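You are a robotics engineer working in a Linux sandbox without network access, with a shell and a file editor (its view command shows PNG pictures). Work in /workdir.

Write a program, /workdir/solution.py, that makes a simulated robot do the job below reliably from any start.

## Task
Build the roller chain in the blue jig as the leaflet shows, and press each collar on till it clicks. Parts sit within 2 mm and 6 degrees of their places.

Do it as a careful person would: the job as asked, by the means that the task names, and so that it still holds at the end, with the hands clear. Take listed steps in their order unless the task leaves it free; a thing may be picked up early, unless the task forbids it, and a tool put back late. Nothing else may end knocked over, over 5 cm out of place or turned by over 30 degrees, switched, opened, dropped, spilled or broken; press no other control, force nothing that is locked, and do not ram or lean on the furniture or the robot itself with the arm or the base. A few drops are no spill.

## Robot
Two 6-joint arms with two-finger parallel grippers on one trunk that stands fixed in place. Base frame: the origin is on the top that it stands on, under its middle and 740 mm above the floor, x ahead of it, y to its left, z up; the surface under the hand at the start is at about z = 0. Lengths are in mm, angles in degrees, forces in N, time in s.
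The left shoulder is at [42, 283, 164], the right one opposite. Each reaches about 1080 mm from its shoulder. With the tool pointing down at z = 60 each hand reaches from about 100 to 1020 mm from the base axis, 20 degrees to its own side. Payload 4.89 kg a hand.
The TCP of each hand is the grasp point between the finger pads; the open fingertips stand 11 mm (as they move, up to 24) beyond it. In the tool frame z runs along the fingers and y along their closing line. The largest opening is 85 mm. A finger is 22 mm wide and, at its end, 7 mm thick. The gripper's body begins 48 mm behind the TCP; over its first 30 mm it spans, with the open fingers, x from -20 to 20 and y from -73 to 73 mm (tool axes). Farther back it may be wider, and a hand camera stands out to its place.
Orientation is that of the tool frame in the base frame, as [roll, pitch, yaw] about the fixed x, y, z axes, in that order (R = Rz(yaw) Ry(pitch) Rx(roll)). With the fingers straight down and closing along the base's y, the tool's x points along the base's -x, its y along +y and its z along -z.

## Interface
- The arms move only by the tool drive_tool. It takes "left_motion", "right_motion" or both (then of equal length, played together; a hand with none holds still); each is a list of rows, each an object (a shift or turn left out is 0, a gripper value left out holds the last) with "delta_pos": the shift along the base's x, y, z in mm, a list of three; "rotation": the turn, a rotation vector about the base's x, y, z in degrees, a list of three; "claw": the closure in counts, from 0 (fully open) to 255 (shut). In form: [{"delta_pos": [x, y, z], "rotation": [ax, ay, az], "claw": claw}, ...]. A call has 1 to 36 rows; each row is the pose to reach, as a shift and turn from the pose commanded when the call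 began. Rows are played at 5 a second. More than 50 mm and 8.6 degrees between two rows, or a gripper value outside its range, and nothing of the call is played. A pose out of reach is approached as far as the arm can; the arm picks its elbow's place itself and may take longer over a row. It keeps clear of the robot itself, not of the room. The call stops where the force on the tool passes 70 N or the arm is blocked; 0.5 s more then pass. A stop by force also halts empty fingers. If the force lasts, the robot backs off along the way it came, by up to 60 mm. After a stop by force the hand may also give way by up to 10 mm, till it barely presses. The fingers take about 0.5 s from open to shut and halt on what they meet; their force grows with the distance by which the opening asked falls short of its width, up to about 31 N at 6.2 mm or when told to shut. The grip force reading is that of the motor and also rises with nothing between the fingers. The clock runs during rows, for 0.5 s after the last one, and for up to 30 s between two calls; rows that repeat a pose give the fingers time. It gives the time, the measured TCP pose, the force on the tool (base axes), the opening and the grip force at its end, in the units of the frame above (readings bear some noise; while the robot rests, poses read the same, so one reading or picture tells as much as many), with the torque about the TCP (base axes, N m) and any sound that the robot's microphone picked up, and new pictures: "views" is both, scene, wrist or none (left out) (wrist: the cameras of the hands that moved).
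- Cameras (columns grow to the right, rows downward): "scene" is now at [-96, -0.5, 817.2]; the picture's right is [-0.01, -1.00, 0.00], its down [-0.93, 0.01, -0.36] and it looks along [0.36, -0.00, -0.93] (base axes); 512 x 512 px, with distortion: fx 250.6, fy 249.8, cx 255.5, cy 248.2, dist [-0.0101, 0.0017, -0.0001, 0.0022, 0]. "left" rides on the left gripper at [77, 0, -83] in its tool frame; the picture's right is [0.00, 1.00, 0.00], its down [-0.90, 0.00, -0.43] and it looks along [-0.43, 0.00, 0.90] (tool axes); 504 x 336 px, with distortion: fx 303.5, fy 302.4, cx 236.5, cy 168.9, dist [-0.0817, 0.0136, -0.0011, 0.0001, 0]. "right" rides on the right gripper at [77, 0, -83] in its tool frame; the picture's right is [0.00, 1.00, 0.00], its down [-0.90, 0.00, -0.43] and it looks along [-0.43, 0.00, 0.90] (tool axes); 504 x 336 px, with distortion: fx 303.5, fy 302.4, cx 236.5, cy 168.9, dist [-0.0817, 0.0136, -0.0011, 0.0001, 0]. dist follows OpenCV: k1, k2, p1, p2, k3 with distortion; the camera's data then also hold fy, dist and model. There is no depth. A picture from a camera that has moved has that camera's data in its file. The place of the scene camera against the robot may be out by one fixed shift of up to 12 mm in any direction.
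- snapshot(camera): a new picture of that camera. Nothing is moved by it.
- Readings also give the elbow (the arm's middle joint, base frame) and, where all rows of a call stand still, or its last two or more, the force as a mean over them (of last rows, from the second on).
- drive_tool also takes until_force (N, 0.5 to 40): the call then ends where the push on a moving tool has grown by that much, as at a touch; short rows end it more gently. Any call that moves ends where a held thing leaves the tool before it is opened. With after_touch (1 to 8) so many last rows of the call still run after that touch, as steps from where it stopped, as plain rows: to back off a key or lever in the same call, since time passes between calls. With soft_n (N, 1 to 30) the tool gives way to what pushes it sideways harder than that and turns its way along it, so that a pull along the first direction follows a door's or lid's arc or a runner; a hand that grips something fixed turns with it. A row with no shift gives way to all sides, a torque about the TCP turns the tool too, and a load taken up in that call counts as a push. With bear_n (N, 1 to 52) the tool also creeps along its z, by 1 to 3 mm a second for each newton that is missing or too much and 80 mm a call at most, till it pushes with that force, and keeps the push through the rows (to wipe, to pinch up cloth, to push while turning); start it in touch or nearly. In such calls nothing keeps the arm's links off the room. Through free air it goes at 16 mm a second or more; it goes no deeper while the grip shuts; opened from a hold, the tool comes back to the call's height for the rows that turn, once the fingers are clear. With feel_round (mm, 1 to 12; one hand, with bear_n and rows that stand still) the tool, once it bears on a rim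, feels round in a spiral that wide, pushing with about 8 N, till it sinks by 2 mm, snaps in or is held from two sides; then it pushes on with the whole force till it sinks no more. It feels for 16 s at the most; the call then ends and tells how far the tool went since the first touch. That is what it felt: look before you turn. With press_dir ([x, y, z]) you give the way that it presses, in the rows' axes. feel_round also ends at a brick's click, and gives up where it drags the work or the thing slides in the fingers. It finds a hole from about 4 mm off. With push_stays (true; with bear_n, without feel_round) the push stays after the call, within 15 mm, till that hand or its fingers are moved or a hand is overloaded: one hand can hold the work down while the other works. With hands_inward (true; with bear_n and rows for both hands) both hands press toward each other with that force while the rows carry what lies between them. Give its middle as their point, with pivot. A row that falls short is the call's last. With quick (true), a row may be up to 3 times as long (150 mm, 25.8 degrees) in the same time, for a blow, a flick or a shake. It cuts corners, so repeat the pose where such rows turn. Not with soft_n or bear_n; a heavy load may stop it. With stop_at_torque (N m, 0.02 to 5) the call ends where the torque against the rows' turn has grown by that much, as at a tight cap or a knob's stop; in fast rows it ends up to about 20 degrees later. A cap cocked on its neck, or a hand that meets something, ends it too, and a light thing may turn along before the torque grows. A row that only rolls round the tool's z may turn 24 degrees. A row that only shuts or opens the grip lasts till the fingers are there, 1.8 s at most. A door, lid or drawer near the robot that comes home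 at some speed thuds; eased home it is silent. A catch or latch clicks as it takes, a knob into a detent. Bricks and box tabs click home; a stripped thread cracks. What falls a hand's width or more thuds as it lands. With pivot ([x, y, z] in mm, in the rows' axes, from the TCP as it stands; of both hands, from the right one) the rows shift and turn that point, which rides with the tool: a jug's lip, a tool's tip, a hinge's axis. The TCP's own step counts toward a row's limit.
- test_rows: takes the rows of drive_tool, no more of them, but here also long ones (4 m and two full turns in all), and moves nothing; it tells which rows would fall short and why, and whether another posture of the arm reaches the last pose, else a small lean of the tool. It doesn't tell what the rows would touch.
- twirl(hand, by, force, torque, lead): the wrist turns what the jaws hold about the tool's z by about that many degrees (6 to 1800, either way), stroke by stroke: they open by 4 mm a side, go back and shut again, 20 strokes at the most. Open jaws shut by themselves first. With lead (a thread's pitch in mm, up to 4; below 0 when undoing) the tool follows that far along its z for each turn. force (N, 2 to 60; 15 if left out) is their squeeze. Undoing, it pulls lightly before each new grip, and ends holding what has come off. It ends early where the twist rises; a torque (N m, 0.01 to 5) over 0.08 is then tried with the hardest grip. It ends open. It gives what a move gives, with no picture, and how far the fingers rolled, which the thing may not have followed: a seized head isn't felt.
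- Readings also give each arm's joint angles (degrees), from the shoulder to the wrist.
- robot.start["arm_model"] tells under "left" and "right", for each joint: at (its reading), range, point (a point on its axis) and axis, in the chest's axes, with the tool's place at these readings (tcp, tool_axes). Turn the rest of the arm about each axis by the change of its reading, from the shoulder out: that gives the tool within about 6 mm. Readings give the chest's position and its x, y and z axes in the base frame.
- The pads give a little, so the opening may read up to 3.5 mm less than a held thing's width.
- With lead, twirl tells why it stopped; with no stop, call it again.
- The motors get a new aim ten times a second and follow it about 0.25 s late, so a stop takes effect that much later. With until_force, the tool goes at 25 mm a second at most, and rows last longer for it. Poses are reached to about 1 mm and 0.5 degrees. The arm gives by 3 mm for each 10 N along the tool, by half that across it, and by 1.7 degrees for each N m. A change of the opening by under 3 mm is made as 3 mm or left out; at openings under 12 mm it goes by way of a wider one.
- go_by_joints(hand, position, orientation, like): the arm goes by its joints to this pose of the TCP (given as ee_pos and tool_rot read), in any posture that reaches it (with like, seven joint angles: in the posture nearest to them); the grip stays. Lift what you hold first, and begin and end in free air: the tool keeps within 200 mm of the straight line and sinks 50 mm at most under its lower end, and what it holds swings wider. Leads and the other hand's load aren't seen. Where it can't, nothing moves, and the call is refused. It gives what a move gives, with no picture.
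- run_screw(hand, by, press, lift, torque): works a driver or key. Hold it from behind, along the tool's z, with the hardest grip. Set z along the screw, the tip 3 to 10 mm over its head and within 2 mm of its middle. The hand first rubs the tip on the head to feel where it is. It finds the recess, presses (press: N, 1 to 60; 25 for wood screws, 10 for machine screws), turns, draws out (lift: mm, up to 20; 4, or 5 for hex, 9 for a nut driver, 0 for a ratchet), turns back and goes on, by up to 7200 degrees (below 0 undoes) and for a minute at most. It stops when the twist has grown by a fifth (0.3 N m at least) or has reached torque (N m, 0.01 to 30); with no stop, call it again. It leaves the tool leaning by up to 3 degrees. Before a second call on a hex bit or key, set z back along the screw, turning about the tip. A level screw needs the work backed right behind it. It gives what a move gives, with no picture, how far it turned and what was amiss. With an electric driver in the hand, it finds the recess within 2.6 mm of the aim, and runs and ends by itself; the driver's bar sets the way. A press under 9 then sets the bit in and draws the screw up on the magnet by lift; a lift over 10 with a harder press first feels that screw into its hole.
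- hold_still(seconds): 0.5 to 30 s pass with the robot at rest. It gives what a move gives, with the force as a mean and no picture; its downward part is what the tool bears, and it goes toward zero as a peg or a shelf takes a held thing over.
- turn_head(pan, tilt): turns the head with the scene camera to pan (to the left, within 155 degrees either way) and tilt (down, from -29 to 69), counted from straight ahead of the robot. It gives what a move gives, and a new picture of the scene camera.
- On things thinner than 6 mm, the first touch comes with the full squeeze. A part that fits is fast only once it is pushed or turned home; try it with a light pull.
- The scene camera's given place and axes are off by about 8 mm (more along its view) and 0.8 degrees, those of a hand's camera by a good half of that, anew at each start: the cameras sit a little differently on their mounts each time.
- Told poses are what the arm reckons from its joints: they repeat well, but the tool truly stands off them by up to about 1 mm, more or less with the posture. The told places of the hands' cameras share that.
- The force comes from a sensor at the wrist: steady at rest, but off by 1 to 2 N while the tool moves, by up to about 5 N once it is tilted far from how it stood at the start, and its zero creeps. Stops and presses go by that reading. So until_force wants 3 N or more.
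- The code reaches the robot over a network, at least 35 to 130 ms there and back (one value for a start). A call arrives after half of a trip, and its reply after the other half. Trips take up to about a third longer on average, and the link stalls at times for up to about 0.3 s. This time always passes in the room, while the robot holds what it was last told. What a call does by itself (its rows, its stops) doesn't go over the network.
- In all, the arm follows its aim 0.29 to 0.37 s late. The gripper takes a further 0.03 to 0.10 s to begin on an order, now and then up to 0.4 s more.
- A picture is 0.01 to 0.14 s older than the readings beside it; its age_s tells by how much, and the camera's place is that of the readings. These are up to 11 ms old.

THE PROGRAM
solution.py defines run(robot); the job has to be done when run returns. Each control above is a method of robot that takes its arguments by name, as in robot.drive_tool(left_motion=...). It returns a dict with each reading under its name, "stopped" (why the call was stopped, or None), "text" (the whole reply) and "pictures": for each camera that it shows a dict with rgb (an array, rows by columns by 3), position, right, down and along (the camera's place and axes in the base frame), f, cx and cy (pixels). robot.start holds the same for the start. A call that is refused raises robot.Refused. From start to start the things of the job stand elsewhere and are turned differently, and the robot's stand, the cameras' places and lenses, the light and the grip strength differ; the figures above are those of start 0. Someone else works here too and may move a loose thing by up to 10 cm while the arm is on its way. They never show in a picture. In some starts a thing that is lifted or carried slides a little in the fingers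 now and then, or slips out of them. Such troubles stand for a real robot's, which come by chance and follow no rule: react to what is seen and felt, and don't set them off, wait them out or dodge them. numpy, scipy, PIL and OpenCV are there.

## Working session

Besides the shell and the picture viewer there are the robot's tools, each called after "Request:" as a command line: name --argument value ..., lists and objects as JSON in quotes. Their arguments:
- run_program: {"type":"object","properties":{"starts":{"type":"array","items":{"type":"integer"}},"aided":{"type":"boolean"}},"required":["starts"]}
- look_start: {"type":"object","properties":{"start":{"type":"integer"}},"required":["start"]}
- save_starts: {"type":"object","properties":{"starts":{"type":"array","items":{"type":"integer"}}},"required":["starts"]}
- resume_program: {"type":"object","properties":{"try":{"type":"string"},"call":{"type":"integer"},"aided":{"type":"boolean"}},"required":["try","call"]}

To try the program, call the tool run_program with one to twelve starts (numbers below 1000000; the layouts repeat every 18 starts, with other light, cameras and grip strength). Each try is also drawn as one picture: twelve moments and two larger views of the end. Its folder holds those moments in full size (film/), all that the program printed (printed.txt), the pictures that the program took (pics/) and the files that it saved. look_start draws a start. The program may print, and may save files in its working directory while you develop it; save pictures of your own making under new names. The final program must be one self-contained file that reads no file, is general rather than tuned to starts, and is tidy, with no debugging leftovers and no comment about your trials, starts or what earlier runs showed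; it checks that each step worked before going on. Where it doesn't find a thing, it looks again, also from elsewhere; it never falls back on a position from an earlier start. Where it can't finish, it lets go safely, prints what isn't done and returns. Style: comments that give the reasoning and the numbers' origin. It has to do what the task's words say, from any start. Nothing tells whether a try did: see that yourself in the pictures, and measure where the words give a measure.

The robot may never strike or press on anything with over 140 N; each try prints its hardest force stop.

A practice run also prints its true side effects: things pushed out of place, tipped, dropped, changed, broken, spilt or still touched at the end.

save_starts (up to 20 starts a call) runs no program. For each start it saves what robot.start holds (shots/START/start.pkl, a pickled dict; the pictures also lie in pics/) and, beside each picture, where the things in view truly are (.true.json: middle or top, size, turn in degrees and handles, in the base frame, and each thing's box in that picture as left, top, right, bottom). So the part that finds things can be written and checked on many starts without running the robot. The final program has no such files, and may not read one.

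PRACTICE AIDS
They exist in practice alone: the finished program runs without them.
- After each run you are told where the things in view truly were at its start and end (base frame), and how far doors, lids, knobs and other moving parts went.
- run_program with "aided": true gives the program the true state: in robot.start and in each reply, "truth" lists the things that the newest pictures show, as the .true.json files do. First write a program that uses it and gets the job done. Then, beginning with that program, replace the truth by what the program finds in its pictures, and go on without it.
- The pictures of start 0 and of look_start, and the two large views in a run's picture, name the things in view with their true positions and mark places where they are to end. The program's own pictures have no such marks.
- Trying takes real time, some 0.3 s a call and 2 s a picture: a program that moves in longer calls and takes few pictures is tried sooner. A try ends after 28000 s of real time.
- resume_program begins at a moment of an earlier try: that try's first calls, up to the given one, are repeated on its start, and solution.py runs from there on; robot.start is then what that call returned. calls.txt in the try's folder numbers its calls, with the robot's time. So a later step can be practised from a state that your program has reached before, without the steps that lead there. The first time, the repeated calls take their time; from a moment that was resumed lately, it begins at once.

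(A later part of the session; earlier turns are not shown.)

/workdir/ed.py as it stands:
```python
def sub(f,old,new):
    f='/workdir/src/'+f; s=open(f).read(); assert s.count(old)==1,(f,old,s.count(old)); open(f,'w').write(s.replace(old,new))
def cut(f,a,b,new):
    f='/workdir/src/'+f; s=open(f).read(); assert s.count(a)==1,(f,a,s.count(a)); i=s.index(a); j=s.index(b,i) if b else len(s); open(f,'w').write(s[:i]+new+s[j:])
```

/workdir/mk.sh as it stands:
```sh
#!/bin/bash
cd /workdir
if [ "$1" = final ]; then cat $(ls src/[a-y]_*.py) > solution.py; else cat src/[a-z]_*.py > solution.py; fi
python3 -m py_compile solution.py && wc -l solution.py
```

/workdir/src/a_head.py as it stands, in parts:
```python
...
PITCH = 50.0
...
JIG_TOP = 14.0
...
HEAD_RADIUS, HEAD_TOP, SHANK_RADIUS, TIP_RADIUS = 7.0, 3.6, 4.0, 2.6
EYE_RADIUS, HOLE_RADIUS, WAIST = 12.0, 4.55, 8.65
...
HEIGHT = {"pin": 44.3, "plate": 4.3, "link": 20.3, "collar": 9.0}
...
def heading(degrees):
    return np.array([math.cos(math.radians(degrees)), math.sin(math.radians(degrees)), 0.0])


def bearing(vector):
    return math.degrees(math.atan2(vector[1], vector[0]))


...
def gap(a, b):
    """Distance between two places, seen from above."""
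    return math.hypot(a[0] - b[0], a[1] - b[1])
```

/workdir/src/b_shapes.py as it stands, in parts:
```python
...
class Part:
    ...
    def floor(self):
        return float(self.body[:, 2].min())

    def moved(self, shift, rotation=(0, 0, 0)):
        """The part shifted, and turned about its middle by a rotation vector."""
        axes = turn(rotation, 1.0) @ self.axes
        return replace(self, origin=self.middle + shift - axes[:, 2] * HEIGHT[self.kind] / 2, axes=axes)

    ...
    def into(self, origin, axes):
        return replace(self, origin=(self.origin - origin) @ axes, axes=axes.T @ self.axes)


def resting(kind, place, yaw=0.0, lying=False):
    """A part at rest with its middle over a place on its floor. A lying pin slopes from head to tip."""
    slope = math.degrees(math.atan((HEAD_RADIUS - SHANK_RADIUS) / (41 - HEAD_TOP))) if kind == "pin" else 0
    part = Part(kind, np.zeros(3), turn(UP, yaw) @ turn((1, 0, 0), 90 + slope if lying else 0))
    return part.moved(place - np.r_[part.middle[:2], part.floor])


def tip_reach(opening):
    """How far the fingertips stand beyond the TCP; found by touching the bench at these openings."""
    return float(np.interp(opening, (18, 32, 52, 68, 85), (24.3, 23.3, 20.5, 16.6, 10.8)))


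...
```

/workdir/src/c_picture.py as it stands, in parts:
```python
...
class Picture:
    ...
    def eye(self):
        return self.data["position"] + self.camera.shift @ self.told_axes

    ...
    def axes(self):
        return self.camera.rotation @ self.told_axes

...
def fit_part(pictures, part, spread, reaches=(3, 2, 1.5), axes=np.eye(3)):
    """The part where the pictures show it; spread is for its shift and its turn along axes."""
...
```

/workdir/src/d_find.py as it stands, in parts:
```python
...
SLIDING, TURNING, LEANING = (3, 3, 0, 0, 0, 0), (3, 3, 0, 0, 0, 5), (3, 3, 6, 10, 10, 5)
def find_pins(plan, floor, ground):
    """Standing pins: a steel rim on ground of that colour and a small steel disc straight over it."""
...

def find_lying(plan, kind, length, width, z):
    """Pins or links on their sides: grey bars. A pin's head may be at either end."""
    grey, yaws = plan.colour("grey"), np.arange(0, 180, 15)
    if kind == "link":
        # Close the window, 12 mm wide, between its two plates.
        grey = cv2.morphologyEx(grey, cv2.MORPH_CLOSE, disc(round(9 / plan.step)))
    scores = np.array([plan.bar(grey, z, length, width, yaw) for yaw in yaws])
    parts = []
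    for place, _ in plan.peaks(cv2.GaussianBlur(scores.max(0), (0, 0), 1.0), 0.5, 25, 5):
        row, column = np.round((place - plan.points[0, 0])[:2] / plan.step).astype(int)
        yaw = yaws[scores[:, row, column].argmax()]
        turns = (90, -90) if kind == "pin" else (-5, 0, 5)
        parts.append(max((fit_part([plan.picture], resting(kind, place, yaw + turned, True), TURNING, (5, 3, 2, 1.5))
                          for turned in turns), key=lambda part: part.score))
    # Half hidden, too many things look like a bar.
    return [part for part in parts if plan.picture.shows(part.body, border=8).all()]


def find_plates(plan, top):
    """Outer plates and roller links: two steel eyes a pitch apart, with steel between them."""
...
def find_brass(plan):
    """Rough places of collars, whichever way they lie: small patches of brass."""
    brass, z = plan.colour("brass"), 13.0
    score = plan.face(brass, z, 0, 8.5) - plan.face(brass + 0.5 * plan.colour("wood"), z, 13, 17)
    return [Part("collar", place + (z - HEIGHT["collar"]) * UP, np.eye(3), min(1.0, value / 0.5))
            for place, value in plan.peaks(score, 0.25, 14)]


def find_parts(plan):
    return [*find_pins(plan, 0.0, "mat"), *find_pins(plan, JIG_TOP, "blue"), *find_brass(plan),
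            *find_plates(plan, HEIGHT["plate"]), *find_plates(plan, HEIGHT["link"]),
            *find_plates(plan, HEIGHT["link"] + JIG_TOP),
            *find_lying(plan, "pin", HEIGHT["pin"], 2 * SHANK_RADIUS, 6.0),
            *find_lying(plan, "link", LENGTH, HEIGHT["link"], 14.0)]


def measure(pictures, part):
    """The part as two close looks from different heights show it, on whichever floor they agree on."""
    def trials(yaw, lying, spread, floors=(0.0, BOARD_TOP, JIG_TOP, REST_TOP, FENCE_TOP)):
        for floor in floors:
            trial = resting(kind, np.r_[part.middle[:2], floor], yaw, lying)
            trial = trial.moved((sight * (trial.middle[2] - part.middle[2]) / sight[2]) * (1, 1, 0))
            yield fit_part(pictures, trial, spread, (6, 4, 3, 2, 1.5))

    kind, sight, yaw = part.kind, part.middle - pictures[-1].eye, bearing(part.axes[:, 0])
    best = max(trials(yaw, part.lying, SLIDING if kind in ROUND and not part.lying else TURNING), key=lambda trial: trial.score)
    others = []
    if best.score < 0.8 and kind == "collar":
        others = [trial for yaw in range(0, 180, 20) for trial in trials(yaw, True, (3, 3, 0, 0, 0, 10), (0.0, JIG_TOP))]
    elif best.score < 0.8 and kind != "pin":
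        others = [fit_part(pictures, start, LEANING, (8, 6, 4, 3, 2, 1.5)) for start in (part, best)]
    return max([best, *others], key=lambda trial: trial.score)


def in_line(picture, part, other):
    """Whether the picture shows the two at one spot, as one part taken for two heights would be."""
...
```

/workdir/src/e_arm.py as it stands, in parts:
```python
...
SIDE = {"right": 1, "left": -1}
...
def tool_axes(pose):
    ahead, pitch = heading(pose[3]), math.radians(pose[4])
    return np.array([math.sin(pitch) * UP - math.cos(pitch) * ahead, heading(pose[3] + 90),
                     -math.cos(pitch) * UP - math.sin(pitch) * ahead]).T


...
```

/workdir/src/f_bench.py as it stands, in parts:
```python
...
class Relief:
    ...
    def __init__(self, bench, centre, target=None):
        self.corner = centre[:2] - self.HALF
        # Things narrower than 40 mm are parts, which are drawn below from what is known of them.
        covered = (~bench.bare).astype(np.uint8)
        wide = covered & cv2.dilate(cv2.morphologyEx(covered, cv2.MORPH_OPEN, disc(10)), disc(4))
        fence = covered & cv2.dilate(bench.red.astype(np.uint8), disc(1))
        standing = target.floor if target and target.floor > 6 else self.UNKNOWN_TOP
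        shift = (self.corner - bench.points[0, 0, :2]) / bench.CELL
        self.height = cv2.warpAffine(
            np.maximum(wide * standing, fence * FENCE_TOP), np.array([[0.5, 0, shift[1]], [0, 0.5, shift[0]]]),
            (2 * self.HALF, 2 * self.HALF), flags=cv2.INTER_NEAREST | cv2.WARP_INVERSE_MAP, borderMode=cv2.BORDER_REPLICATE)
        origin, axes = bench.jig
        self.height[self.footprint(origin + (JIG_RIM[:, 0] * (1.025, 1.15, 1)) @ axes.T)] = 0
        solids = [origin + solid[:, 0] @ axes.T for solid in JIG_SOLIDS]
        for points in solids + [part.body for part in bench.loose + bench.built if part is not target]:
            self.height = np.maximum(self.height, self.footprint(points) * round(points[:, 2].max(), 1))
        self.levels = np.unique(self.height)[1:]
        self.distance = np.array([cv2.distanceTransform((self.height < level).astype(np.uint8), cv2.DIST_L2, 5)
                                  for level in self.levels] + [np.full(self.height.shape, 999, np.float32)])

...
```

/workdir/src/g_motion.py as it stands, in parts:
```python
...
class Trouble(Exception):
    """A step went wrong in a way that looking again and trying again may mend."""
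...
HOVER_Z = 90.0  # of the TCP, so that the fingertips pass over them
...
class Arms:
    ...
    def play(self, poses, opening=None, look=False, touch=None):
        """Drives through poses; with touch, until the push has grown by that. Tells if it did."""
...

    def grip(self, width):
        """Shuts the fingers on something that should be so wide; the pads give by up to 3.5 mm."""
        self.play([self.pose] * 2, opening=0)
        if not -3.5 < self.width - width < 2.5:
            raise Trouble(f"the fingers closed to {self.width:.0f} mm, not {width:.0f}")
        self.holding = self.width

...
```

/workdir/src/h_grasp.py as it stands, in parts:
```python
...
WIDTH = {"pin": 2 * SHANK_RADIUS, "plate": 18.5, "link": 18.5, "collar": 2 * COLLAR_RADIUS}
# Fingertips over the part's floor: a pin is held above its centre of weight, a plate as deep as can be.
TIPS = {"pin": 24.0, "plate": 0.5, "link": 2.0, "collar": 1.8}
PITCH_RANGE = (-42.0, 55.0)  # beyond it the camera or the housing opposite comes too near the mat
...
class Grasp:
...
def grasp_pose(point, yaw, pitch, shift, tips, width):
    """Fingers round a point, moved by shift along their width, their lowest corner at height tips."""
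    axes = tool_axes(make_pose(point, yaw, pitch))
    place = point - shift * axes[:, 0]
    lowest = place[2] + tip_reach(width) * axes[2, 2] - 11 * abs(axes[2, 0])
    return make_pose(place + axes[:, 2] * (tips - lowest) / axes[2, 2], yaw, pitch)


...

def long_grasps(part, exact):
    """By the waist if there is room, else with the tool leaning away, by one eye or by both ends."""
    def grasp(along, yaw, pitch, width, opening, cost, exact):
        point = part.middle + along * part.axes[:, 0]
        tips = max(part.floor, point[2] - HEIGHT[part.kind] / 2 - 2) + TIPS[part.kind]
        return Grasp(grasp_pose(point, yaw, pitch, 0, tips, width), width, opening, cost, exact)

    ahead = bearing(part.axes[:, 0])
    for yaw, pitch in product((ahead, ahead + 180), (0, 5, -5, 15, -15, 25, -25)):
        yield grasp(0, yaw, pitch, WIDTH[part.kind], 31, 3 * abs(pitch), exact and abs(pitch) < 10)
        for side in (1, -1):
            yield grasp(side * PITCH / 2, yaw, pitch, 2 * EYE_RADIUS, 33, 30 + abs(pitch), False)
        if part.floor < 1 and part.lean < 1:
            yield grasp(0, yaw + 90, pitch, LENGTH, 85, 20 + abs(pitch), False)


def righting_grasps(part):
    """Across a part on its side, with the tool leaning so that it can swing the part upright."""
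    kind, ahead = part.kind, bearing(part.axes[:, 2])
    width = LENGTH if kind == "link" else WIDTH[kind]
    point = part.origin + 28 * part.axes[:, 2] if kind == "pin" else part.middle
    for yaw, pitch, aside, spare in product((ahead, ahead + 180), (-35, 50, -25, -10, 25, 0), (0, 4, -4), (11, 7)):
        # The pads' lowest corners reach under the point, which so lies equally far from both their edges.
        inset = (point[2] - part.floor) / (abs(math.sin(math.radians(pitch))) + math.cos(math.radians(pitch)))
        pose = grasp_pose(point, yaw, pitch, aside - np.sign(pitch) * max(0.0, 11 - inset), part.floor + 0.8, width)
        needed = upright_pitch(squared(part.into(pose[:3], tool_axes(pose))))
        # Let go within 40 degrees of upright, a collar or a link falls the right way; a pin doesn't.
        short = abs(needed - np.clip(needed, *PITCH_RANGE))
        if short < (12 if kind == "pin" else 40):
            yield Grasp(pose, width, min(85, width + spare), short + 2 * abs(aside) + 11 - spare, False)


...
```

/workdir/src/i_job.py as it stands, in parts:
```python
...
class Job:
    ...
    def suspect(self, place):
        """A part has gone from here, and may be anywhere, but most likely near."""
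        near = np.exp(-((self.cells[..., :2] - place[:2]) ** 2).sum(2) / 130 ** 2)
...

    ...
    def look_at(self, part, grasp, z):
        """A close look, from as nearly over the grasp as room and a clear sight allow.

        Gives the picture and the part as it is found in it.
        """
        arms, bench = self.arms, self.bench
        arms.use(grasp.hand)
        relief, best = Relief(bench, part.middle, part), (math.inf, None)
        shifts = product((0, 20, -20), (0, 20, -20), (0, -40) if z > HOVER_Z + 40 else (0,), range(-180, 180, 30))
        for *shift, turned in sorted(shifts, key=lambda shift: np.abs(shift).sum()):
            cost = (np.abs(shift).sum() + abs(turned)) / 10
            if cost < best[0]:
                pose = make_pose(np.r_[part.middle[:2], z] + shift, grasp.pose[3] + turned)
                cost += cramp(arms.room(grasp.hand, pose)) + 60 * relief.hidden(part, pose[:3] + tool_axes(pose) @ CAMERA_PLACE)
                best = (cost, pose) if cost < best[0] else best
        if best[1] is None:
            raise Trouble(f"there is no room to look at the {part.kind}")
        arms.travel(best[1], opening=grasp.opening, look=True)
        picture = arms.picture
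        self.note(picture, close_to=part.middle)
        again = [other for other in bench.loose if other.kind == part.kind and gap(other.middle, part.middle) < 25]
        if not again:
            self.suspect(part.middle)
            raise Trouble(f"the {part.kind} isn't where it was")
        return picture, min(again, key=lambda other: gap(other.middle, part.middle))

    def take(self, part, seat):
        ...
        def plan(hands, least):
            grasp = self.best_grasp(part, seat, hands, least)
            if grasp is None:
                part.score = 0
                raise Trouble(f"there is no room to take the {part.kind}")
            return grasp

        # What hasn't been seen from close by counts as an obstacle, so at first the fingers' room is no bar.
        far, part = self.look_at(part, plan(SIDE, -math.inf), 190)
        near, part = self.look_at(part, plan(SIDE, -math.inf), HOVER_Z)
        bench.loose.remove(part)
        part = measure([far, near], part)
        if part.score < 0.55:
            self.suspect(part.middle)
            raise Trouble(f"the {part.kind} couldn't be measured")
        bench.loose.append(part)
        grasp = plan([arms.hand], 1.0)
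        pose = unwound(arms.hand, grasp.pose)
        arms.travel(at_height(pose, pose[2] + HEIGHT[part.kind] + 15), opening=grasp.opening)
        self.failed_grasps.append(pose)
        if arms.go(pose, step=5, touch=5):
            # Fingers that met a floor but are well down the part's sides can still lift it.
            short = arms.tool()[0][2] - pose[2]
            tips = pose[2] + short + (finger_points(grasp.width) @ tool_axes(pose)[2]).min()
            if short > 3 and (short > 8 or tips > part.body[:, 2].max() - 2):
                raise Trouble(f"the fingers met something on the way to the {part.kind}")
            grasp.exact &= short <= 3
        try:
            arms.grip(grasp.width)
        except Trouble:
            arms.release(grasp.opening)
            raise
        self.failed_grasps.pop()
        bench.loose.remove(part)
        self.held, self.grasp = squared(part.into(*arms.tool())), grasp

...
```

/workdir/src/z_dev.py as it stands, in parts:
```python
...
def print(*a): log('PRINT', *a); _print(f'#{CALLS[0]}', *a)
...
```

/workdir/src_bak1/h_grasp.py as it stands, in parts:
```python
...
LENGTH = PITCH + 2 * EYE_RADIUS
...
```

```bash
cd /workdir && python3 - <<'EOF'
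from ed import *
sub('i_job.py','''        Gives the picture and the part as it is found in it.
''','''        Gives the picture, and the part if it is found in it.
''')
sub('i_job.py','''        if not again:
            self.suspect(part.middle)
            raise Trouble(f"the {part.kind} isn't where it was")
        return picture, min(again, key=lambda other: gap(other.middle, part.middle))
''','''        return picture, min(again, key=lambda other: gap(other.middle, part.middle), default=None)
''')
cut('i_job.py','''        far, part = self.look_at(part, plan(SIDE, -math.inf), 190)''','''        bench.loose.append(part)
        grasp = plan([arms.hand], 1.0)''','''        far, found = self.look_at(part, plan(SIDE, -math.inf), 190)
        if found:
            part = found
            near, found = self.look_at(part, plan(SIDE, -math.inf), HOVER_Z)
            bench.loose = [other for other in bench.loose if other is not found]
            found = measure([far, near], found or part)
        if not found or found.score < 0.55:
            self.suspect(part.middle)
            raise Trouble(f"the {part.kind} isn't where it was")
        part = found
''')
sub('i_job.py','''            arms.grip(grasp.width)
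''','''            arms.grip(grasp.width, grasp.width if grasp.exact else min(grasp.width, WIDTH[part.kind]))
''')
sub('g_motion.py','''    def grip(self, width):
        """Shuts the fingers on something that should be so wide; the pads give by up to 3.5 mm."""
        self.play([self.pose] * 2, opening=0)
        if not -3.5 < self.width - width < 2.5:''','''    def grip(self, width, narrowest):
        """Shuts the fingers on something that should be so wide; the pads give by up to 3.5 mm."""
        self.play([self.pose] * 2, opening=0)
        if not narrowest - 3.5 < self.width < width + 2.5:''')
sub('h_grasp.py','''# Fingertips over the part's floor: a pin is held above its centre of weight, a plate as deep as can be.
TIPS = {"pin": 24.0, "plate": 0.5, "link": 2.0, "collar": 1.8}''','''# Fingertips over the part's floor: a pin is held above its centre of weight. They would ride up over a plate
# that they overlap by under 3 mm, so for a plate they are aimed to just bear on its floor.
TIPS = {"pin": 24.0, "plate": -0.5, "link": 2.0, "collar": 1.8}''')
cut('h_grasp.py','def long_grasps(part, exact):','def righting_grasps(part):','''def long_grasps(part, exact):
    """By the waist if there is room, else with the tool leaning away, by one eye or by both ends."""
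    def grasp(along, yaw, pitch, width, opening, cost, exact):
        point = part.middle + along * part.axes[:, 0]
        # On a part that leans on something, the tips lie flush with its underside.
        slope = math.degrees(math.asin(part.axes[:, 2] @ heading(yaw)))
        tips = max(part.floor, point[2] - HEIGHT[part.kind] / 2 - 11 * abs(part.axes[2, 0])) + TIPS[part.kind]
        return Grasp(grasp_pose(point, yaw, pitch + slope, 0, tips, width), width, opening, cost, exact)

    ahead = bearing(part.axes[:, 0])
    for yaw, pitch in product((ahead, ahead + 180), (0, 5, -5, 15, -15, 25, -25)):
        yield grasp(0, yaw, pitch, WIDTH[part.kind], 31, 3 * abs(pitch), exact and abs(pitch) < 10)
        # A leaning tool overlaps a thin eye only with one corner of its pads, so that corner is put at the eye.
        for side in (1, -1):
            corner = 7 * np.sign(pitch) * round(heading(yaw) @ part.axes[:, 0]) * (part.kind == "plate")
            yield grasp(side * PITCH / 2 + corner, yaw, pitch, 2 * EYE_RADIUS, 33, 30 + abs(pitch), False)
        if part.floor < 1 and part.lean < 1:
            yield grasp(0, yaw + 90, pitch, LENGTH, 85, 20 + abs(pitch), False)


''')
sub('f_bench.py','''        standing = target.floor if target and target.floor > 6 else self.UNKNOWN_TOP
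''','''        # What the target stands or leans on is no higher than its lowest point, or is left to be felt.
        propped = target and (target.floor > 6 or 1 < target.lean < 50)
        standing = max(0.0, target.floor - 3 * (target.lean > 1)) if propped else self.UNKNOWN_TOP
''')
EOF
cat > t18.py <<'EOF'
from off import *
# geometry check: which pad corner is lowest for a positive pitch, and where is it relative to the point
for pitch in (25,-25):
    pose=grasp_pose(np.array([0,0,2.]),0,pitch,0,0,24); A=tool_axes(pose)
    for x in (11,-11): print(pitch,x,pose[:3]+A@np.array([x,0,tip_reach(24)]))
p=resting('plate',np.zeros(3),0).moved((0,0,10),(0,14,0)); print(p.axes, p.floor)
for g in list(long_grasps(p,False))[:3]:
    A=tool_axes(g.pose); print(g.pose,[ (p.into(np.zeros(3),np.eye(3)).axes.T@(g.pose[:3]+A@np.array([x,0,tip_reach(g.width)])-p.origin)).round(1) for x in (11,-11)])
p=resting('plate',np.zeros(3),0)
for g in list(long_grasps(p,False))[12:15]:
    A=tool_axes(g.pose); print(g.pose,[ (p.axes.T@(g.pose[:3]+A@np.array([x,0,tip_reach(g.width)])-p.origin)).round(1) for x in (11,-11)])
EOF
python3 t18.py
```

```text
25 11 [-8.73  0.    9.3 ]
25 -11 [11.2  0.  -0. ]
-25 11 [-11.2   0.   -0. ]
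-25 -11 [8.73 0.   9.3 ]
[[ 0.97  0.    0.24]
 [ 0.    1.    0.  ]
 [-0.24  0.    0.97]] 1.1375901555616927
[ 5.21  0.   33.04  0.   14.  ] [array([-11. ,   0. ,  -0.6]), array([11. ,  0. , -0.6])]
[29.37  0.   26.61  0.   14.  ] [array([14. ,  0. , -0.6]), array([36. ,  0. , -0.6])]
[-19.14   0.    38.71   0.    14.  ] [array([-36. ,   0. ,  -0.6]), array([-14. ,   0. ,  -0.6])]
[ 6.33  0.   25.78  0.   15.  ] [array([-10.6,   0. ,   5.2]), array([10.7,  0. , -0.5])]
[38.23  0.   25.41  0.   15.  ] [array([21.4,  0. ,  5.2]), array([42.7,  0. , -0.5])]
[-11.77   0.    25.41   0.    15.  ] [array([-28.6,   0. ,   5.2]), array([-7.3,  0. , -0.5])]
```

```bash
cd /workdir && python3 - <<'EOF'
from ed import *
sub('h_grasp.py','side * PITCH / 2 + corner','side * PITCH / 2 - corner')
sub('d_find.py','''def find_lying(plan, kind, length, width, z):
    """Pins or links on their sides: grey bars. A pin's head may be at either end."""
''','''def find_lying(plan, kind, length, width, z, known):
    """Pins or links on their sides: grey bars that aren't known parts. A pin's head may be at either end."""
''')
sub('d_find.py','''        turns = (90, -90) if kind == "pin" else (-5, 0, 5)
        parts.append(max((fit_part([plan.picture], resting(kind, place, yaw + turned, True), TURNING, (5, 3, 2, 1.5))
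                          for turned in turns), key=lambda part: part.score))
''','''        guesses = [resting(kind, place, yaw + turned, True) for turned in ((90, -90) if kind == "pin" else (-5, 0, 5))]
        if not any(other.score > 0.85 and in_line(plan.picture, guesses[0], other) for other in known):
            fits = [fit_part([plan.picture], guess, TURNING, (5, 3, 2, 1.5)) for guess in guesses]
            parts.append(max(fits, key=lambda part: part.score))
''')
cut('d_find.py','def find_parts(plan):','def measure(','''def find_parts(plan):
    parts = [*find_pins(plan, 0.0, "mat"), *find_pins(plan, JIG_TOP, "blue"), *find_brass(plan),
             *find_plates(plan, HEIGHT["plate"]), *find_plates(plan, HEIGHT["link"]),
             *find_plates(plan, HEIGHT["link"] + JIG_TOP)]
    return [*parts, *find_lying(plan, "pin", HEIGHT["pin"], 2 * SHANK_RADIUS, 6.0, parts),
            *find_lying(plan, "link", LENGTH, HEIGHT["link"], 14.0, parts)]


''')
EOF
cat t13.py; ./mk.sh
```

```text
from t9 import *
for s in map(int,sys.argv[1:]):
    F=sorted(glob.glob(f'runs/006_start{s}/pics/*scene.png'))
    sc=pic(F[1],Camera()); jig=S[s][1]; align(sc,jig); B=Bench(sc,jig)
    T=[(k,np.array(t['centre'])) for n,k in NAMES.items() for t in data.things(s,n)]+[('pin',np.r_[p,22]) for p in data.PIN[s%18]]+[('collar',np.array(p)) for p in data.COL[s%18]]
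    out=[]; t0=time.time(); P=pics(s)[::2]
    for i,p in enumerate(P):
        B.loose=[]; B.note(p)
        for q in B.loose:
            if q.kind=='collar': continue
            ok=any(k==q.kind and gap(c,q.middle)<9 for k,c in T) and not q.lying
            if not ok or q.lean>1 : out.append(f"{2*i}:{q.kind}{q.middle.round().astype(int)}l{q.lean:.0f} {q.score:.2f}{'' if not ok else ' ok'}")
    print(s,len(P),round((time.time()-t0)/len(P),1),' | '.join(out),flush=True)
1711 solution.py
```

```bash
cd /workdir && (timeout 500 python3 t13.py 19 20 21 23 24 25 > o1.txt 2>&1 & timeout 500 python3 t13.py 26 27 29 31 32 35 > o2.txt 2>&1; wait); cat o1.txt o2.txt | cut -c1-500
```

```text
19 8 1.8 
20 8 1.8 
21 8 1.9 14:plate[ 213 -380   18]l0 0.95
23 8 1.9 
24 8 1.8 
25 8 1.8 
26 8 1.9 
27 8 1.8 0:pin[211 167  22]l0 1.00 | 6:pin[180 241  22]l0 1.00 | 6:pin[211 167  22]l0 1.00 | 12:pin[210 166  22]l0 1.00 | 12:pin[179 240  22]l0 1.00 | 14:plate[ 352 -289   10]l5 0.91 ok
29 8 1.8 
31 8 2.0 6:pin[248 277  22]l0 1.00 | 6:pin[ 44 232  22]l0 1.00 | 12:pin[253 275  22]l0 1.00
32 8 1.8 0:pin[202  65  22]l0 1.00 | 6:pin[203  66  22]l0 0.99 | 10:pin[201  66  22]l0 1.00 | 12:pin[201  66  22]l0 1.00
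35 8 1.8 6:pin[176 151  22]l0 1.00 | 12:pin[176 151  22]l0 1.00
```

Request:
run_program --starts '[37,38,41,42,43,47,49,53]' --aided true

```text
start 37: the program ran to its end; ended at 706 s after 262 calls; force stops 2, the hardest at 70 N; side effects: none; picture: runs/012_start37/film.png
truly, at the start (base frame, mm): outer plate middle [225.0, -306.0, 18.0], turned -82.0 degrees; chain pin middle [310.0, 125.0, 22.0], turned 30.0 degrees; outer plate middle [269.0, -300.0, 18.0], turned -82.0 degrees; chain pin middle [152.0, 23.0, 22.0], turned -42.0 degrees; outer plate middle [312.0, -294.0, 18.0], turned -82.0 degrees; chain pin middle [185.0, -86.0, 22.0], turned 40.0 degrees; outer plate middle [356.0, -289.0, 18.0], turned -82.0 degrees; roller link middle [69.0, 134.0, 10.0], turned -57.0 degrees; roller link middle [496.0, 211.0, 10.0], turned -26.0 degrees; roller link middle [386.0, 91.0, 10.0], turned 122.0 degrees; collar middle [201.0, -146.0, 5.0], turned -148.0 degrees; collar middle [267.0, 3.0, 19.0], turned 72.0 degrees; leaflet middle [553.0, -61.0, 133.0], turned -88.0 degrees; white pin board middle [315.0, 205.0, 9.0], turned -90.0 degrees; plate rest middle [290.0, -297.0, 8.0], turned -82.0 degrees; sanding pad middle [375.0, 385.0, 13.0]
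truly, at the end (base frame, mm): chain pin middle [266.0, 35.0, 32.0], turned -166.0 degrees; outer plate middle [266.0, 10.0, 40.0], turned -90.0 degrees; outer plate middle [265.0, -90.0, 16.0], turned -90.0 degrees; outer plate middle [265.0, 10.0, 16.0], turned -90.0 degrees; outer plate middle [265.0, -90.0, 40.0], turned -90.0 degrees; roller link middle [265.0, -40.0, 28.0], turned -90.0 degrees; roller link middle [265.0, 60.0, 28.0], turned -89.0 degrees; roller link middle [265.0, -140.0, 28.0], turned 89.0 degrees; collar middle [265.0, -15.0, 47.0], turned 145.0 degrees; collar middle [265.0, -65.0, 47.0], turned -148.0 degrees; collar middle [265.0, -115.0, 47.0], turned -51.0 degrees; collar middle [266.0, 35.0, 47.0], turned 73.0 degrees
#49 Trying again, as the part slipped out of the fingers.
#54 Trying again, as the pin isn't where it was.
#58 Trying again, as there is no room to take the pin.
#65 Trying again, as the fingers closed to 0 mm, not 8.
#146 Trying again, as stopped in row 1 (left hand): the force on the tool passed its limit at 70 N (the readings are from after the stop); the commanded pose is now the measured one.
#167 Trying again, as stopped in row 1 (left hand): the force on the tool passed its limit at 70 N (the readings are from after the stop); the commanded pose is now the measured one.
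#262 15 of 15 parts are in, and 4 of 4 collars clicked.
time 706.2 calls 262

start 38: the program ran to its end; ended at 445 s after 151 calls; force stops 0; side effects: none; picture: runs/012_start38/film.png
truly, at the start (base frame, mm): chain pin middle [333.0, 10.0, 22.0], turned 26.0 degrees; outer plate middle [165.0, -294.0, 18.0], turned -99.0 degrees; chain pin middle [413.0, -40.0, 22.0], turned -116.0 degrees; outer plate middle [209.0, -301.0, 18.0], turned -99.0 degrees; chain pin middle [390.0, 24.0, 22.0], turned 27.0 degrees; outer plate middle [252.0, -308.0, 18.0], turned -99.0 degrees; chain pin middle [134.0, 48.0, 22.0], turned -142.0 degrees; outer plate middle [296.0, -315.0, 18.0], turned -99.0 degrees; roller link middle [120.0, -22.0, 10.0], turned 5.0 degrees; roller link middle [456.0, -293.0, 10.0], turned -169.0 degrees; roller link middle [328.0, -171.0, 10.0], turned 169.0 degrees; collar middle [200.0, 95.0, 5.0], turned -69.0 degrees; collar middle [197.0, -27.0, 5.0], turned 122.0 degrees; collar middle [344.0, 131.0, 5.0], turned -10.0 degrees; collar middle [499.0, 213.0, 5.0], turned 99.0 degrees; leaflet middle [539.0, -40.0, 133.0], turned -90.0 degrees
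truly, at the end (base frame, mm): outer plate middle [165.0, -294.0, 18.0], turned -99.0 degrees; outer plate middle [265.0, -90.0, 16.0], turned -90.0 degrees; outer plate middle [265.0, 10.0, 16.0], turned -90.0 degrees; outer plate middle [296.0, -315.0, 18.0], turned -99.0 degrees; roller link middle [265.0, -140.0, 28.0], turned 90.0 degrees; roller link middle [547.0, -288.0, 10.0], turned -168.0 degrees; roller link middle [265.0, -40.0, 28.0], turned 90.0 degrees; collar middle [200.0, 95.0, 5.0], turned -69.0 degrees; collar middle [197.0, -27.0, 5.0], turned 122.0 degrees; collar middle [344.0, 131.0, 5.0], turned -10.0 degrees; collar middle [499.0, 213.0, 5.0], turned 99.0 degrees
#134 Trying again, as the fingers closed to 0 mm, not 18.
#136 Trying again, as the link isn't where it was.
#137 Trying again, as there is no room to take the link.
#138 Trying again, as there is no room to take the link.
#139 Trying again, as there is no room to take the link.
#140 Trying again, as there is no room to take the link.
#141 Trying again, as there is no room to take the link.
#142 Trying again, as there is no room to take the link.
#143 Trying again, as there is no room to take the link.
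#144 Trying again, as there is no room to take the link.
#145 Trying again, as there is no room to take the link.
#146 Trying again, as there is no room to take the link.
#147 Trying again, as there is no room to take the link.
#148 Trying again, as there is no room to take the link.
#149 Not done: a link couldn't be put in.
#151 8 of 15 parts are in, and 0 of 4 collars clicked.
time 444.9 calls 151

start 41: the program ran to its end; ended at 758 s after 284 calls; force stops 1, the hardest at 70 N; side effects: none; picture: runs/012_start41/film.png
truly, at the start (base frame, mm): outer plate middle [231.0, -399.0, 18.0], turned -100.0 degrees; outer plate middle [275.0, -406.0, 18.0], turned -100.0 degrees; chain pin middle [472.0, 61.0, 22.0], turned -54.0 degrees; outer plate middle [318.0, -414.0, 18.0], turned -100.0 degrees; outer plate middle [361.0, -421.0, 18.0], turned -100.0 degrees; roller link middle [350.0, 11.0, 10.0], turned 154.0 degrees; roller link middle [68.0, -83.0, 10.0], turned -129.0 degrees; roller link middle [373.0, -147.0, 10.0], turned -10.0 degrees; collar middle [334.0, -196.0, 5.0], turned -134.0 degrees; plate rest middle [296.0, -410.0, 8.0], turned -100.0 degrees; leaflet middle [550.0, -198.0, 133.0], turned -88.0 degrees; white pin board middle [315.0, 105.0, 9.0], turned -90.0 degrees; sanding pad middle [375.0, 285.0, 13.0]
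truly, at the end (base frame, mm): outer plate middle [266.0, -90.0, 40.0], turned -89.0 degrees; outer plate middle [265.0, -190.0, 40.0], turned -90.0 degrees; outer plate middle [265.0, -90.0, 16.0], turned -90.0 degrees; outer plate middle [266.0, -190.0, 16.0], turned -90.0 degrees; roller link middle [265.0, -240.0, 28.0], turned 90.0 degrees; roller link middle [265.0, -40.0, 28.0], turned -90.0 degrees; roller link middle [266.0, -140.0, 28.0], turned -90.0 degrees; collar middle [265.0, -165.0, 47.0], turned 60.0 degrees; collar middle [266.0, -116.0, 47.0], turned -137.0 degrees; collar middle [344.0, 176.0, 5.0], turned 141.0 degrees; collar middle [265.0, -215.0, 47.0], turned -135.0 degrees
#117 Trying again, as stopped in row 1 (right hand): the force on the tool passed its limit at 70 N (the readings are from after the stop); the commanded pose is now the measured one.
#178 Trying again, as the part slipped out of the fingers.
#196 Trying again, as the part slipped out of the fingers.
#238 Trying again, as the collar isn't where it was.
#242 Trying again, as there is no room to take the collar.
#244 Trying again, as the collar isn't where it was.
#248 Trying again, as there is no room to take the collar.
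#250 Trying again, as the collar isn't where it was.
#253 Trying again, as the collar isn't where it was.
#256 Trying again, as the collar isn't where it was.
#260 Trying again, as there is no room to take the collar.
#262 Trying again, as the collar isn't where it was.
#267 Trying again, as there is no room to take the collar.
#269 Trying again, as the collar isn't where it was.
#274 Trying again, as there is no room to take the collar.
#277 Trying again, as there is no room to take the collar.
#280 Trying again, as there is no room to take the collar.
#281 Not done: a collar couldn't be put in.
#284 14 of 15 parts are in, and 3 of 4 collars clicked.
time 758.2 calls 284

start 42: the program ran to its end; ended at 569 s after 218 calls; force stops 0; side effects: ch collar3 is still touched; picture: runs/012_start42/film.png
truly, at the start (base frame, mm): chain pin middle [355.0, -145.0, 22.0], turned -35.0 degrees; outer plate middle [185.0, -347.0, 18.0], turned -94.0 degrees; outer plate middle [229.0, -350.0, 18.0], turned -94.0 degrees; chain pin middle [367.0, -75.0, 22.0], turned -49.0 degrees; outer plate middle [273.0, -353.0, 18.0], turned -94.0 degrees; outer plate middle [317.0, -357.0, 18.0], turned -94.0 degrees; roller link middle [369.0, -6.0, 10.0], turned -84.0 degrees; roller link middle [383.0, -243.0, 10.0], turned 94.0 degrees; roller link middle [316.0, -241.0, 10.0], turned -107.0 degrees; collar middle [463.0, 210.0, 5.0], turned 70.0 degrees; leaflet middle [576.0, -107.0, 133.0], turned -77.0 degrees; white pin board middle [315.0, 155.0, 9.0], turned -90.0 degrees; sanding pad middle [375.0, 335.0, 13.0]; plate rest middle [251.0, -352.0, 8.0], turned -94.0 degrees; leaflet middle [629.0, 470.0, 133.0], turned -90.0 degrees
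truly, at the end (base frame, mm): chain pin middle [265.0, -115.0, 32.0], turned -34.0 degrees; outer plate middle [265.0, -40.0, 40.0], turned -90.0 degrees; outer plate middle [265.0, -140.0, 40.0], turned -90.0 degrees; chain pin middle [265.0, -65.0, 32.0], turned -52.0 degrees; outer plate middle [265.0, -40.0, 16.0], turned 90.0 degrees; chain pin middle [265.0, -15.0, 32.0], turned -167.0 degrees; outer plate middle [266.0, -140.0, 16.0], turned -90.0 degrees; roller link middle [265.0, -190.0, 28.0], turned -90.0 degrees; roller link middle [265.0, -90.0, 28.0], turned 90.0 degrees; roller link middle [265.0, 10.0, 28.0], turned -90.0 degrees; collar middle [463.0, 210.0, 5.0], turned 70.0 degrees; collar middle [265.0, -165.0, 47.0], turned -112.0 degrees; collar middle [148.0, -37.0, 5.0], turned 67.0 degrees; white pin board middle [315.0, 155.0, 9.0], turned -90.0 degrees; plate rest middle [251.0, -352.0, 8.0], turned -94.0 degrees; dish middle [268.0, 340.0, 8.0], turned -90.0 degrees
#95 Trying again, as the part slipped out of the fingers.
#112 Trying again, as the part slipped out of the fingers.
#120 Trying again, as the part slipped out of the fingers.
line 1674, in _held
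    def _held(): return _f(JOB[0].held) + ' ' + _f(JOB[0].grasp)
                        ~~^^^^^^^^^^^^^
  File "solution.py", line 1653, in _f
    if isinstance(x, Part): return f"{x.kind}{x.middle.round(1).tolist()} y{bearing(x.axes[:,0]):.0f} l{x.lean:.0f} s{x.score:.2f}"
                                                                                                        ^^^^^^
  File "solution.py", line 143, in lean
    return math.degrees(math.acos(min(1.0, self.axes[2, 2])))
                        ~~~~~~~~~^^^^^^^^^^^^^^^^^^^^^^^^^^^
ValueError: math domain error

time 569.4 calls 218

start 43: the program ran to its end; ended at 613 s after 224 calls; force stops 1, the hardest at 70 N; side effects: none; picture: runs/012_start43/film.png
truly, at the start (base frame, mm): outer plate middle [350.0, -298.0, 18.0], turned -72.0 degrees; outer plate middle [392.0, -284.0, 18.0], turned -72.0 degrees; outer plate middle [434.0, -271.0, 18.0], turned -72.0 degrees; outer plate middle [475.0, -257.0, 18.0], turned -72.0 degrees; roller link middle [100.0, 49.0, 10.0], turned -7.0 degrees; roller link middle [361.0, 90.0, 10.0], turned -170.0 degrees; roller link middle [164.0, -32.0, 10.0], turned -41.0 degrees; collar middle [421.0, 255.0, 5.0], turned -148.0 degrees; leaflet middle [628.0, 520.0, 133.0], turned -90.0 degrees; leaflet middle [568.0, 37.0, 133.0], turned -90.0 degrees; case lid middle [375.0, 505.0, 17.0], turned -90.0 degrees; plate rest middle [413.0, -277.0, 8.0], turned -72.0 degrees; sanding pad middle [375.0, 385.0, 13.0]; dish middle [268.0, 390.0, 8.0], turned -90.0 degrees
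truly, at the end (base frame, mm): chain pin middle [265.0, 35.0, 32.0], turned 12.0 degrees; outer plate middle [265.0, 10.0, 40.0], turned -90.0 degrees; chain pin middle [265.0, -65.0, 32.0], turned -95.0 degrees; outer plate middle [265.0, -90.0, 40.0], turned -90.0 degrees; chain pin middle [265.0, -115.0, 32.0], turned 179.0 degrees; outer plate middle [265.0, 10.0, 16.0], turned -90.0 degrees; chain pin middle [265.0, -15.0, 32.0], turned 34.0 degrees; outer plate middle [265.0, -90.0, 16.0], turned -90.0 degrees; roller link middle [265.0, 60.0, 28.0], turned -89.0 degrees; roller link middle [265.0, -140.0, 28.0], turned -90.0 degrees; roller link middle [265.0, -40.0, 28.0], turned -90.0 degrees; collar middle [265.0, 35.0, 47.0], turned 39.0 degrees; collar middle [265.0, -65.0, 47.0], turned -148.0 degrees; collar middle [265.0, -115.0, 47.0], turned -161.0 degrees; collar middle [265.0, -15.0, 47.0], turned -146.0 degrees
#87 Trying again, as the link isn't where it was.
#96 Trying again, as stopped in row 17 (right hand): the force on the tool passed its limit at 70 N (the readings are from after the stop); the commanded pose is now the measured one.
#165 Trying again, as the collar isn't where it was.
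#224 15 of 15 parts are in, and 4 of 4 collars clicked.
time 613.1 calls 224

start 47: the program ran to its end; ended at 669 s after 223 calls; force stops 0; side effects: none; picture: runs/012_start47/film.png
truly, at the start (base frame, mm): outer plate middle [244.0, -561.0, 18.0], turned -71.0 degrees; outer plate middle [285.0, -546.0, 18.0], turned -71.0 degrees; chain pin middle [154.0, -18.0, 22.0], turned 12.0 degrees; outer plate middle [327.0, -532.0, 18.0], turned -71.0 degrees; chain pin middle [498.0, 12.0, 22.0], turned 93.0 degrees; outer plate middle [369.0, -517.0, 18.0], turned -71.0 degrees; roller link middle [365.0, -224.0, 10.0], turned -161.0 degrees; roller link middle [44.0, -132.0, 10.0], turned -142.0 degrees; roller link middle [170.0, -356.0, 10.0], turned -90.0 degrees; collar middle [233.0, -353.0, 8.0], turned 88.0 degrees; leaflet middle [556.0, -291.0, 133.0], turned -86.0 degrees; plate rest middle [306.0, -539.0, 8.0], turned -71.0 degrees; white pin board middle [315.0, 5.0, 9.0], turned -90.0 degrees; sanding pad middle [375.0, 185.0, 13.0]; dish middle [268.0, 190.0, 8.0], turned -90.0 degrees
truly, at the end (base frame, mm): chain pin middle [265.0, -315.0, 32.0], turned -42.0 degrees; outer plate middle [244.0, -561.0, 18.0], turned -71.0 degrees; chain pin middle [265.0, -165.0, 32.0], turned 90.0 degrees; outer plate middle [286.0, -546.0, 18.0], turned -71.0 degrees; chain pin middle [265.0, -265.0, 32.0], turned 12.0 degrees; outer plate middle [265.0, -190.0, 16.0], turned -90.0 degrees; chain pin middle [265.0, -215.0, 32.0], turned 94.0 degrees; outer plate middle [265.0, -290.0, 16.0], turned -90.0 degrees; roller link middle [265.0, -340.0, 28.0], turned -90.0 degrees; roller link middle [265.0, -240.0, 28.0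], turned -90.0 degrees; roller link middle [170.0, -356.0, 10.0], turned -90.0 degrees; collar middle [340.0, -372.0, 5.0], turned 46.0 degrees; collar middle [180.0, -132.0, 5.0], turned 116.0 degrees; collar middle [174.0, -212.0, 5.0], turned 110.0 degrees; collar middle [357.0, -309.0, 5.0], turned -177.0 degrees
#92 Trying again, as the pin isn't where it was.
#96 Trying again, as the pin isn't where it was.
#100 Trying again, as the pin isn't where it was.
#104 Trying again, as the pin isn't where it was.
#108 Trying again, as the pin isn't where it was.
#112 Trying again, as the pin isn't where it was.
#116 Trying again, as the pin isn't where it was.
#120 Trying again, as the pin isn't where it was.
#125 Trying again, as the pin isn't where it was.
#129 Trying again, as the pin isn't where it was.
#133 Trying again, as the pin isn't where it was.
#194 Trying again, as there is no room to look at the link.
#196 Trying again, as there is no room to look at the link.
#198 Trying again, as there is no room to look at the link.
#200 Trying again, as there is no room to look at the link.
#202 Trying again, as there is no room to look at the link.
#204 Trying again, as there is no room to look at the link.
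#206 Trying again, as there is no room to look at the link.
#208 Trying again, as there is no room to look at the link.
#210 Trying again, as there is no room to look at the link.
#212 Trying again, as there is no room to look at the link.
#214 Trying again, as there is no room to look at the link.
#216 Trying again, as there is no room to look at the link.
#218 Trying again, as there is no room to look at the link.
#220 Trying again, as there is no room to look at the link.
#221 Not done: a link couldn't be put in.
#223 8 of 15 parts are in, and 0 of 4 collars clicked.
time 668.5 calls 223

start 49: the program ran to its end; ended at 698 s after 239 calls; force stops 0; side effects: ch collar0 is still touched; picture: runs/012_start49/film.png
truly, at the start (base frame, mm): chain pin middle [252.0, 275.0, 22.0], turned -16.0 degrees; outer plate middle [209.0, -299.0, 18.0], turned -76.0 degrees; chain pin middle [125.0, 86.0, 22.0], turned 97.0 degrees; outer plate middle [251.0, -288.0, 18.0], turned -76.0 degrees; chain pin middle [402.0, 198.0, 22.0], turned -9.0 degrees; outer plate middle [294.0, -277.0, 18.0], turned -76.0 degrees; chain pin middle [46.0, 235.0, 22.0], turned -53.0 degrees; outer plate middle [336.0, -266.0, 18.0], turned -76.0 degrees; roller link middle [138.0, -29.0, 10.0], turned 177.0 degrees; roller link middle [339.0, -60.0, 10.0], turned -30.0 degrees; roller link middle [109.0, -119.0, 10.0], turned 166.0 degrees; collar middle [367.0, 90.0, 5.0], turned -8.0 degrees; leaflet middle [512.0, -124.0, 133.0], turned -88.0 degrees; leaflet middle [579.0, 520.0, 133.0], turned -90.0 degrees; sanding pad middle [325.0, 385.0, 13.0]; case lid middle [325.0, 505.0, 17.0], turned -90.0 degrees
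truly, at the end (base frame, mm): outer plate middle [216.0, -90.0, 40.0], turned -90.0 degrees; outer plate middle [216.0, 10.0, 40.0], turned -90.0 degrees; outer plate middle [215.0, 10.0, 16.0], turned -90.0 degrees; outer plate middle [215.0, -90.0, 16.0], turned -90.0 degrees; roller link middle [216.0, -40.0, 28.0], turned 90.0 degrees; roller link middle [215.0, -140.0, 28.0], turned -91.0 degrees; roller link middle [215.0, 60.0, 28.0], turned -90.0 degrees; collar middle [333.0, 222.0, 17.0], turned 19.0 degrees; collar middle [215.0, -15.0, 47.0], turned 3.0 degrees; collar middle [215.0, -65.0, 47.0], turned 165.0 degrees; collar middle [215.0, -115.0, 47.0], turned -19.0 degrees; white pin board middle [263.0, 192.0, 9.0], turned -88.0 degrees; sanding pad middle [325.0, 385.0, 13.0]; dish middle [218.0, 390.0, 8.0], turned -90.0 degrees; case lid middle [325.0, 505.0, 17.0], turned -90.0 degrees; leaflet middle [579.0, 520.0, 133.0], turned -90.0 degrees
#37 Trying again, as the part slipped out of the fingers.
#109 Trying again, as the fingers closed to 0 mm, not 18.
#137 Trying again, as a pose was out of reach.
#142 Trying again, as a pose was out of reach.
#147 Trying again, as a pose was out of reach.
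#219 Trying again, as the part slipped out of the fingers.
line 1674, in _held
    def _held(): return _f(JOB[0].held) + ' ' + _f(JOB[0].grasp)
                        ~~^^^^^^^^^^^^^
  File "solution.py", line 1653, in _f
    if isinstance(x, Part): return f"{x.kind}{x.middle.round(1).tolist()} y{bearing(x.axes[:,0]):.0f} l{x.lean:.0f} s{x.score:.2f}"
                                                                                                        ^^^^^^
  File "solution.py", line 143, in lean
    return math.degrees(math.acos(min(1.0, self.axes[2, 2])))
                        ~~~~~~~~~^^^^^^^^^^^^^^^^^^^^^^^^^^^
ValueError: math domain error

time 697.6 calls 239

start 53: the program ran to its end; ended at 603 s after 221 calls; force stops 0; side effects: none; picture: runs/012_start53/film.png
truly, at the start (base frame, mm): chain pin middle [423.0, 179.0, 22.0], turned -98.0 degrees; outer plate middle [217.0, -297.0, 18.0], turned -70.0 degrees; outer plate middle [259.0, -282.0, 18.0], turned -70.0 degrees; outer plate middle [300.0, -267.0, 18.0], turned -70.0 degrees; outer plate middle [341.0, -251.0, 18.0], turned -70.0 degrees; roller link middle [99.0, 172.0, 10.0], turned 58.0 degrees; roller link middle [358.0, -129.0, 10.0], turned -59.0 degrees; roller link middle [407.0, -406.0, 10.0], turned -18.0 degrees; leaflet middle [553.0, -63.0, 133.0], turned -94.0 degrees; white pin board middle [315.0, 205.0, 9.0], turned -90.0 degrees; plate rest middle [279.0, -274.0, 8.0], turned -70.0 degrees; sanding pad middle [375.0, 385.0, 13.0]; leaflet middle [629.0, 520.0, 133.0], turned -90.0 degrees
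truly, at the end (base frame, mm): chain pin middle [265.0, -15.0, 32.0], turned -98.0 degrees; outer plate middle [266.0, 10.0, 40.0], turned -90.0 degrees; chain pin middle [265.0, -65.0, 32.0], turned 109.0 degrees; outer plate middle [265.0, -90.0, 40.0], turned -90.0 degrees; chain pin middle [265.0, 35.0, 32.0], turned -90.0 degrees; outer plate middle [266.0, 10.0, 16.0], turned -90.0 degrees; outer plate middle [265.0, -90.0, 16.0], turned -90.0 degrees; roller link middle [265.0, -40.0, 28.0], turned 90.0 degrees; roller link middle [265.0, -140.0, 28.0], turned -91.0 degrees; roller link middle [265.0, 60.0, 28.0], turned -90.0 degrees; collar middle [265.0, -115.0, 47.0], turned -117.0 degrees; collar middle [265.0, 35.0, 47.0], turned 112.0 degrees; collar middle [265.0, -65.0, 47.0], turned 12.0 degrees; collar middle [265.0, -15.0, 47.0], turned -104.0 degrees
#221 15 of 15 parts are in, and 4 of 4 collars clicked.
time 602.7 calls 221
```

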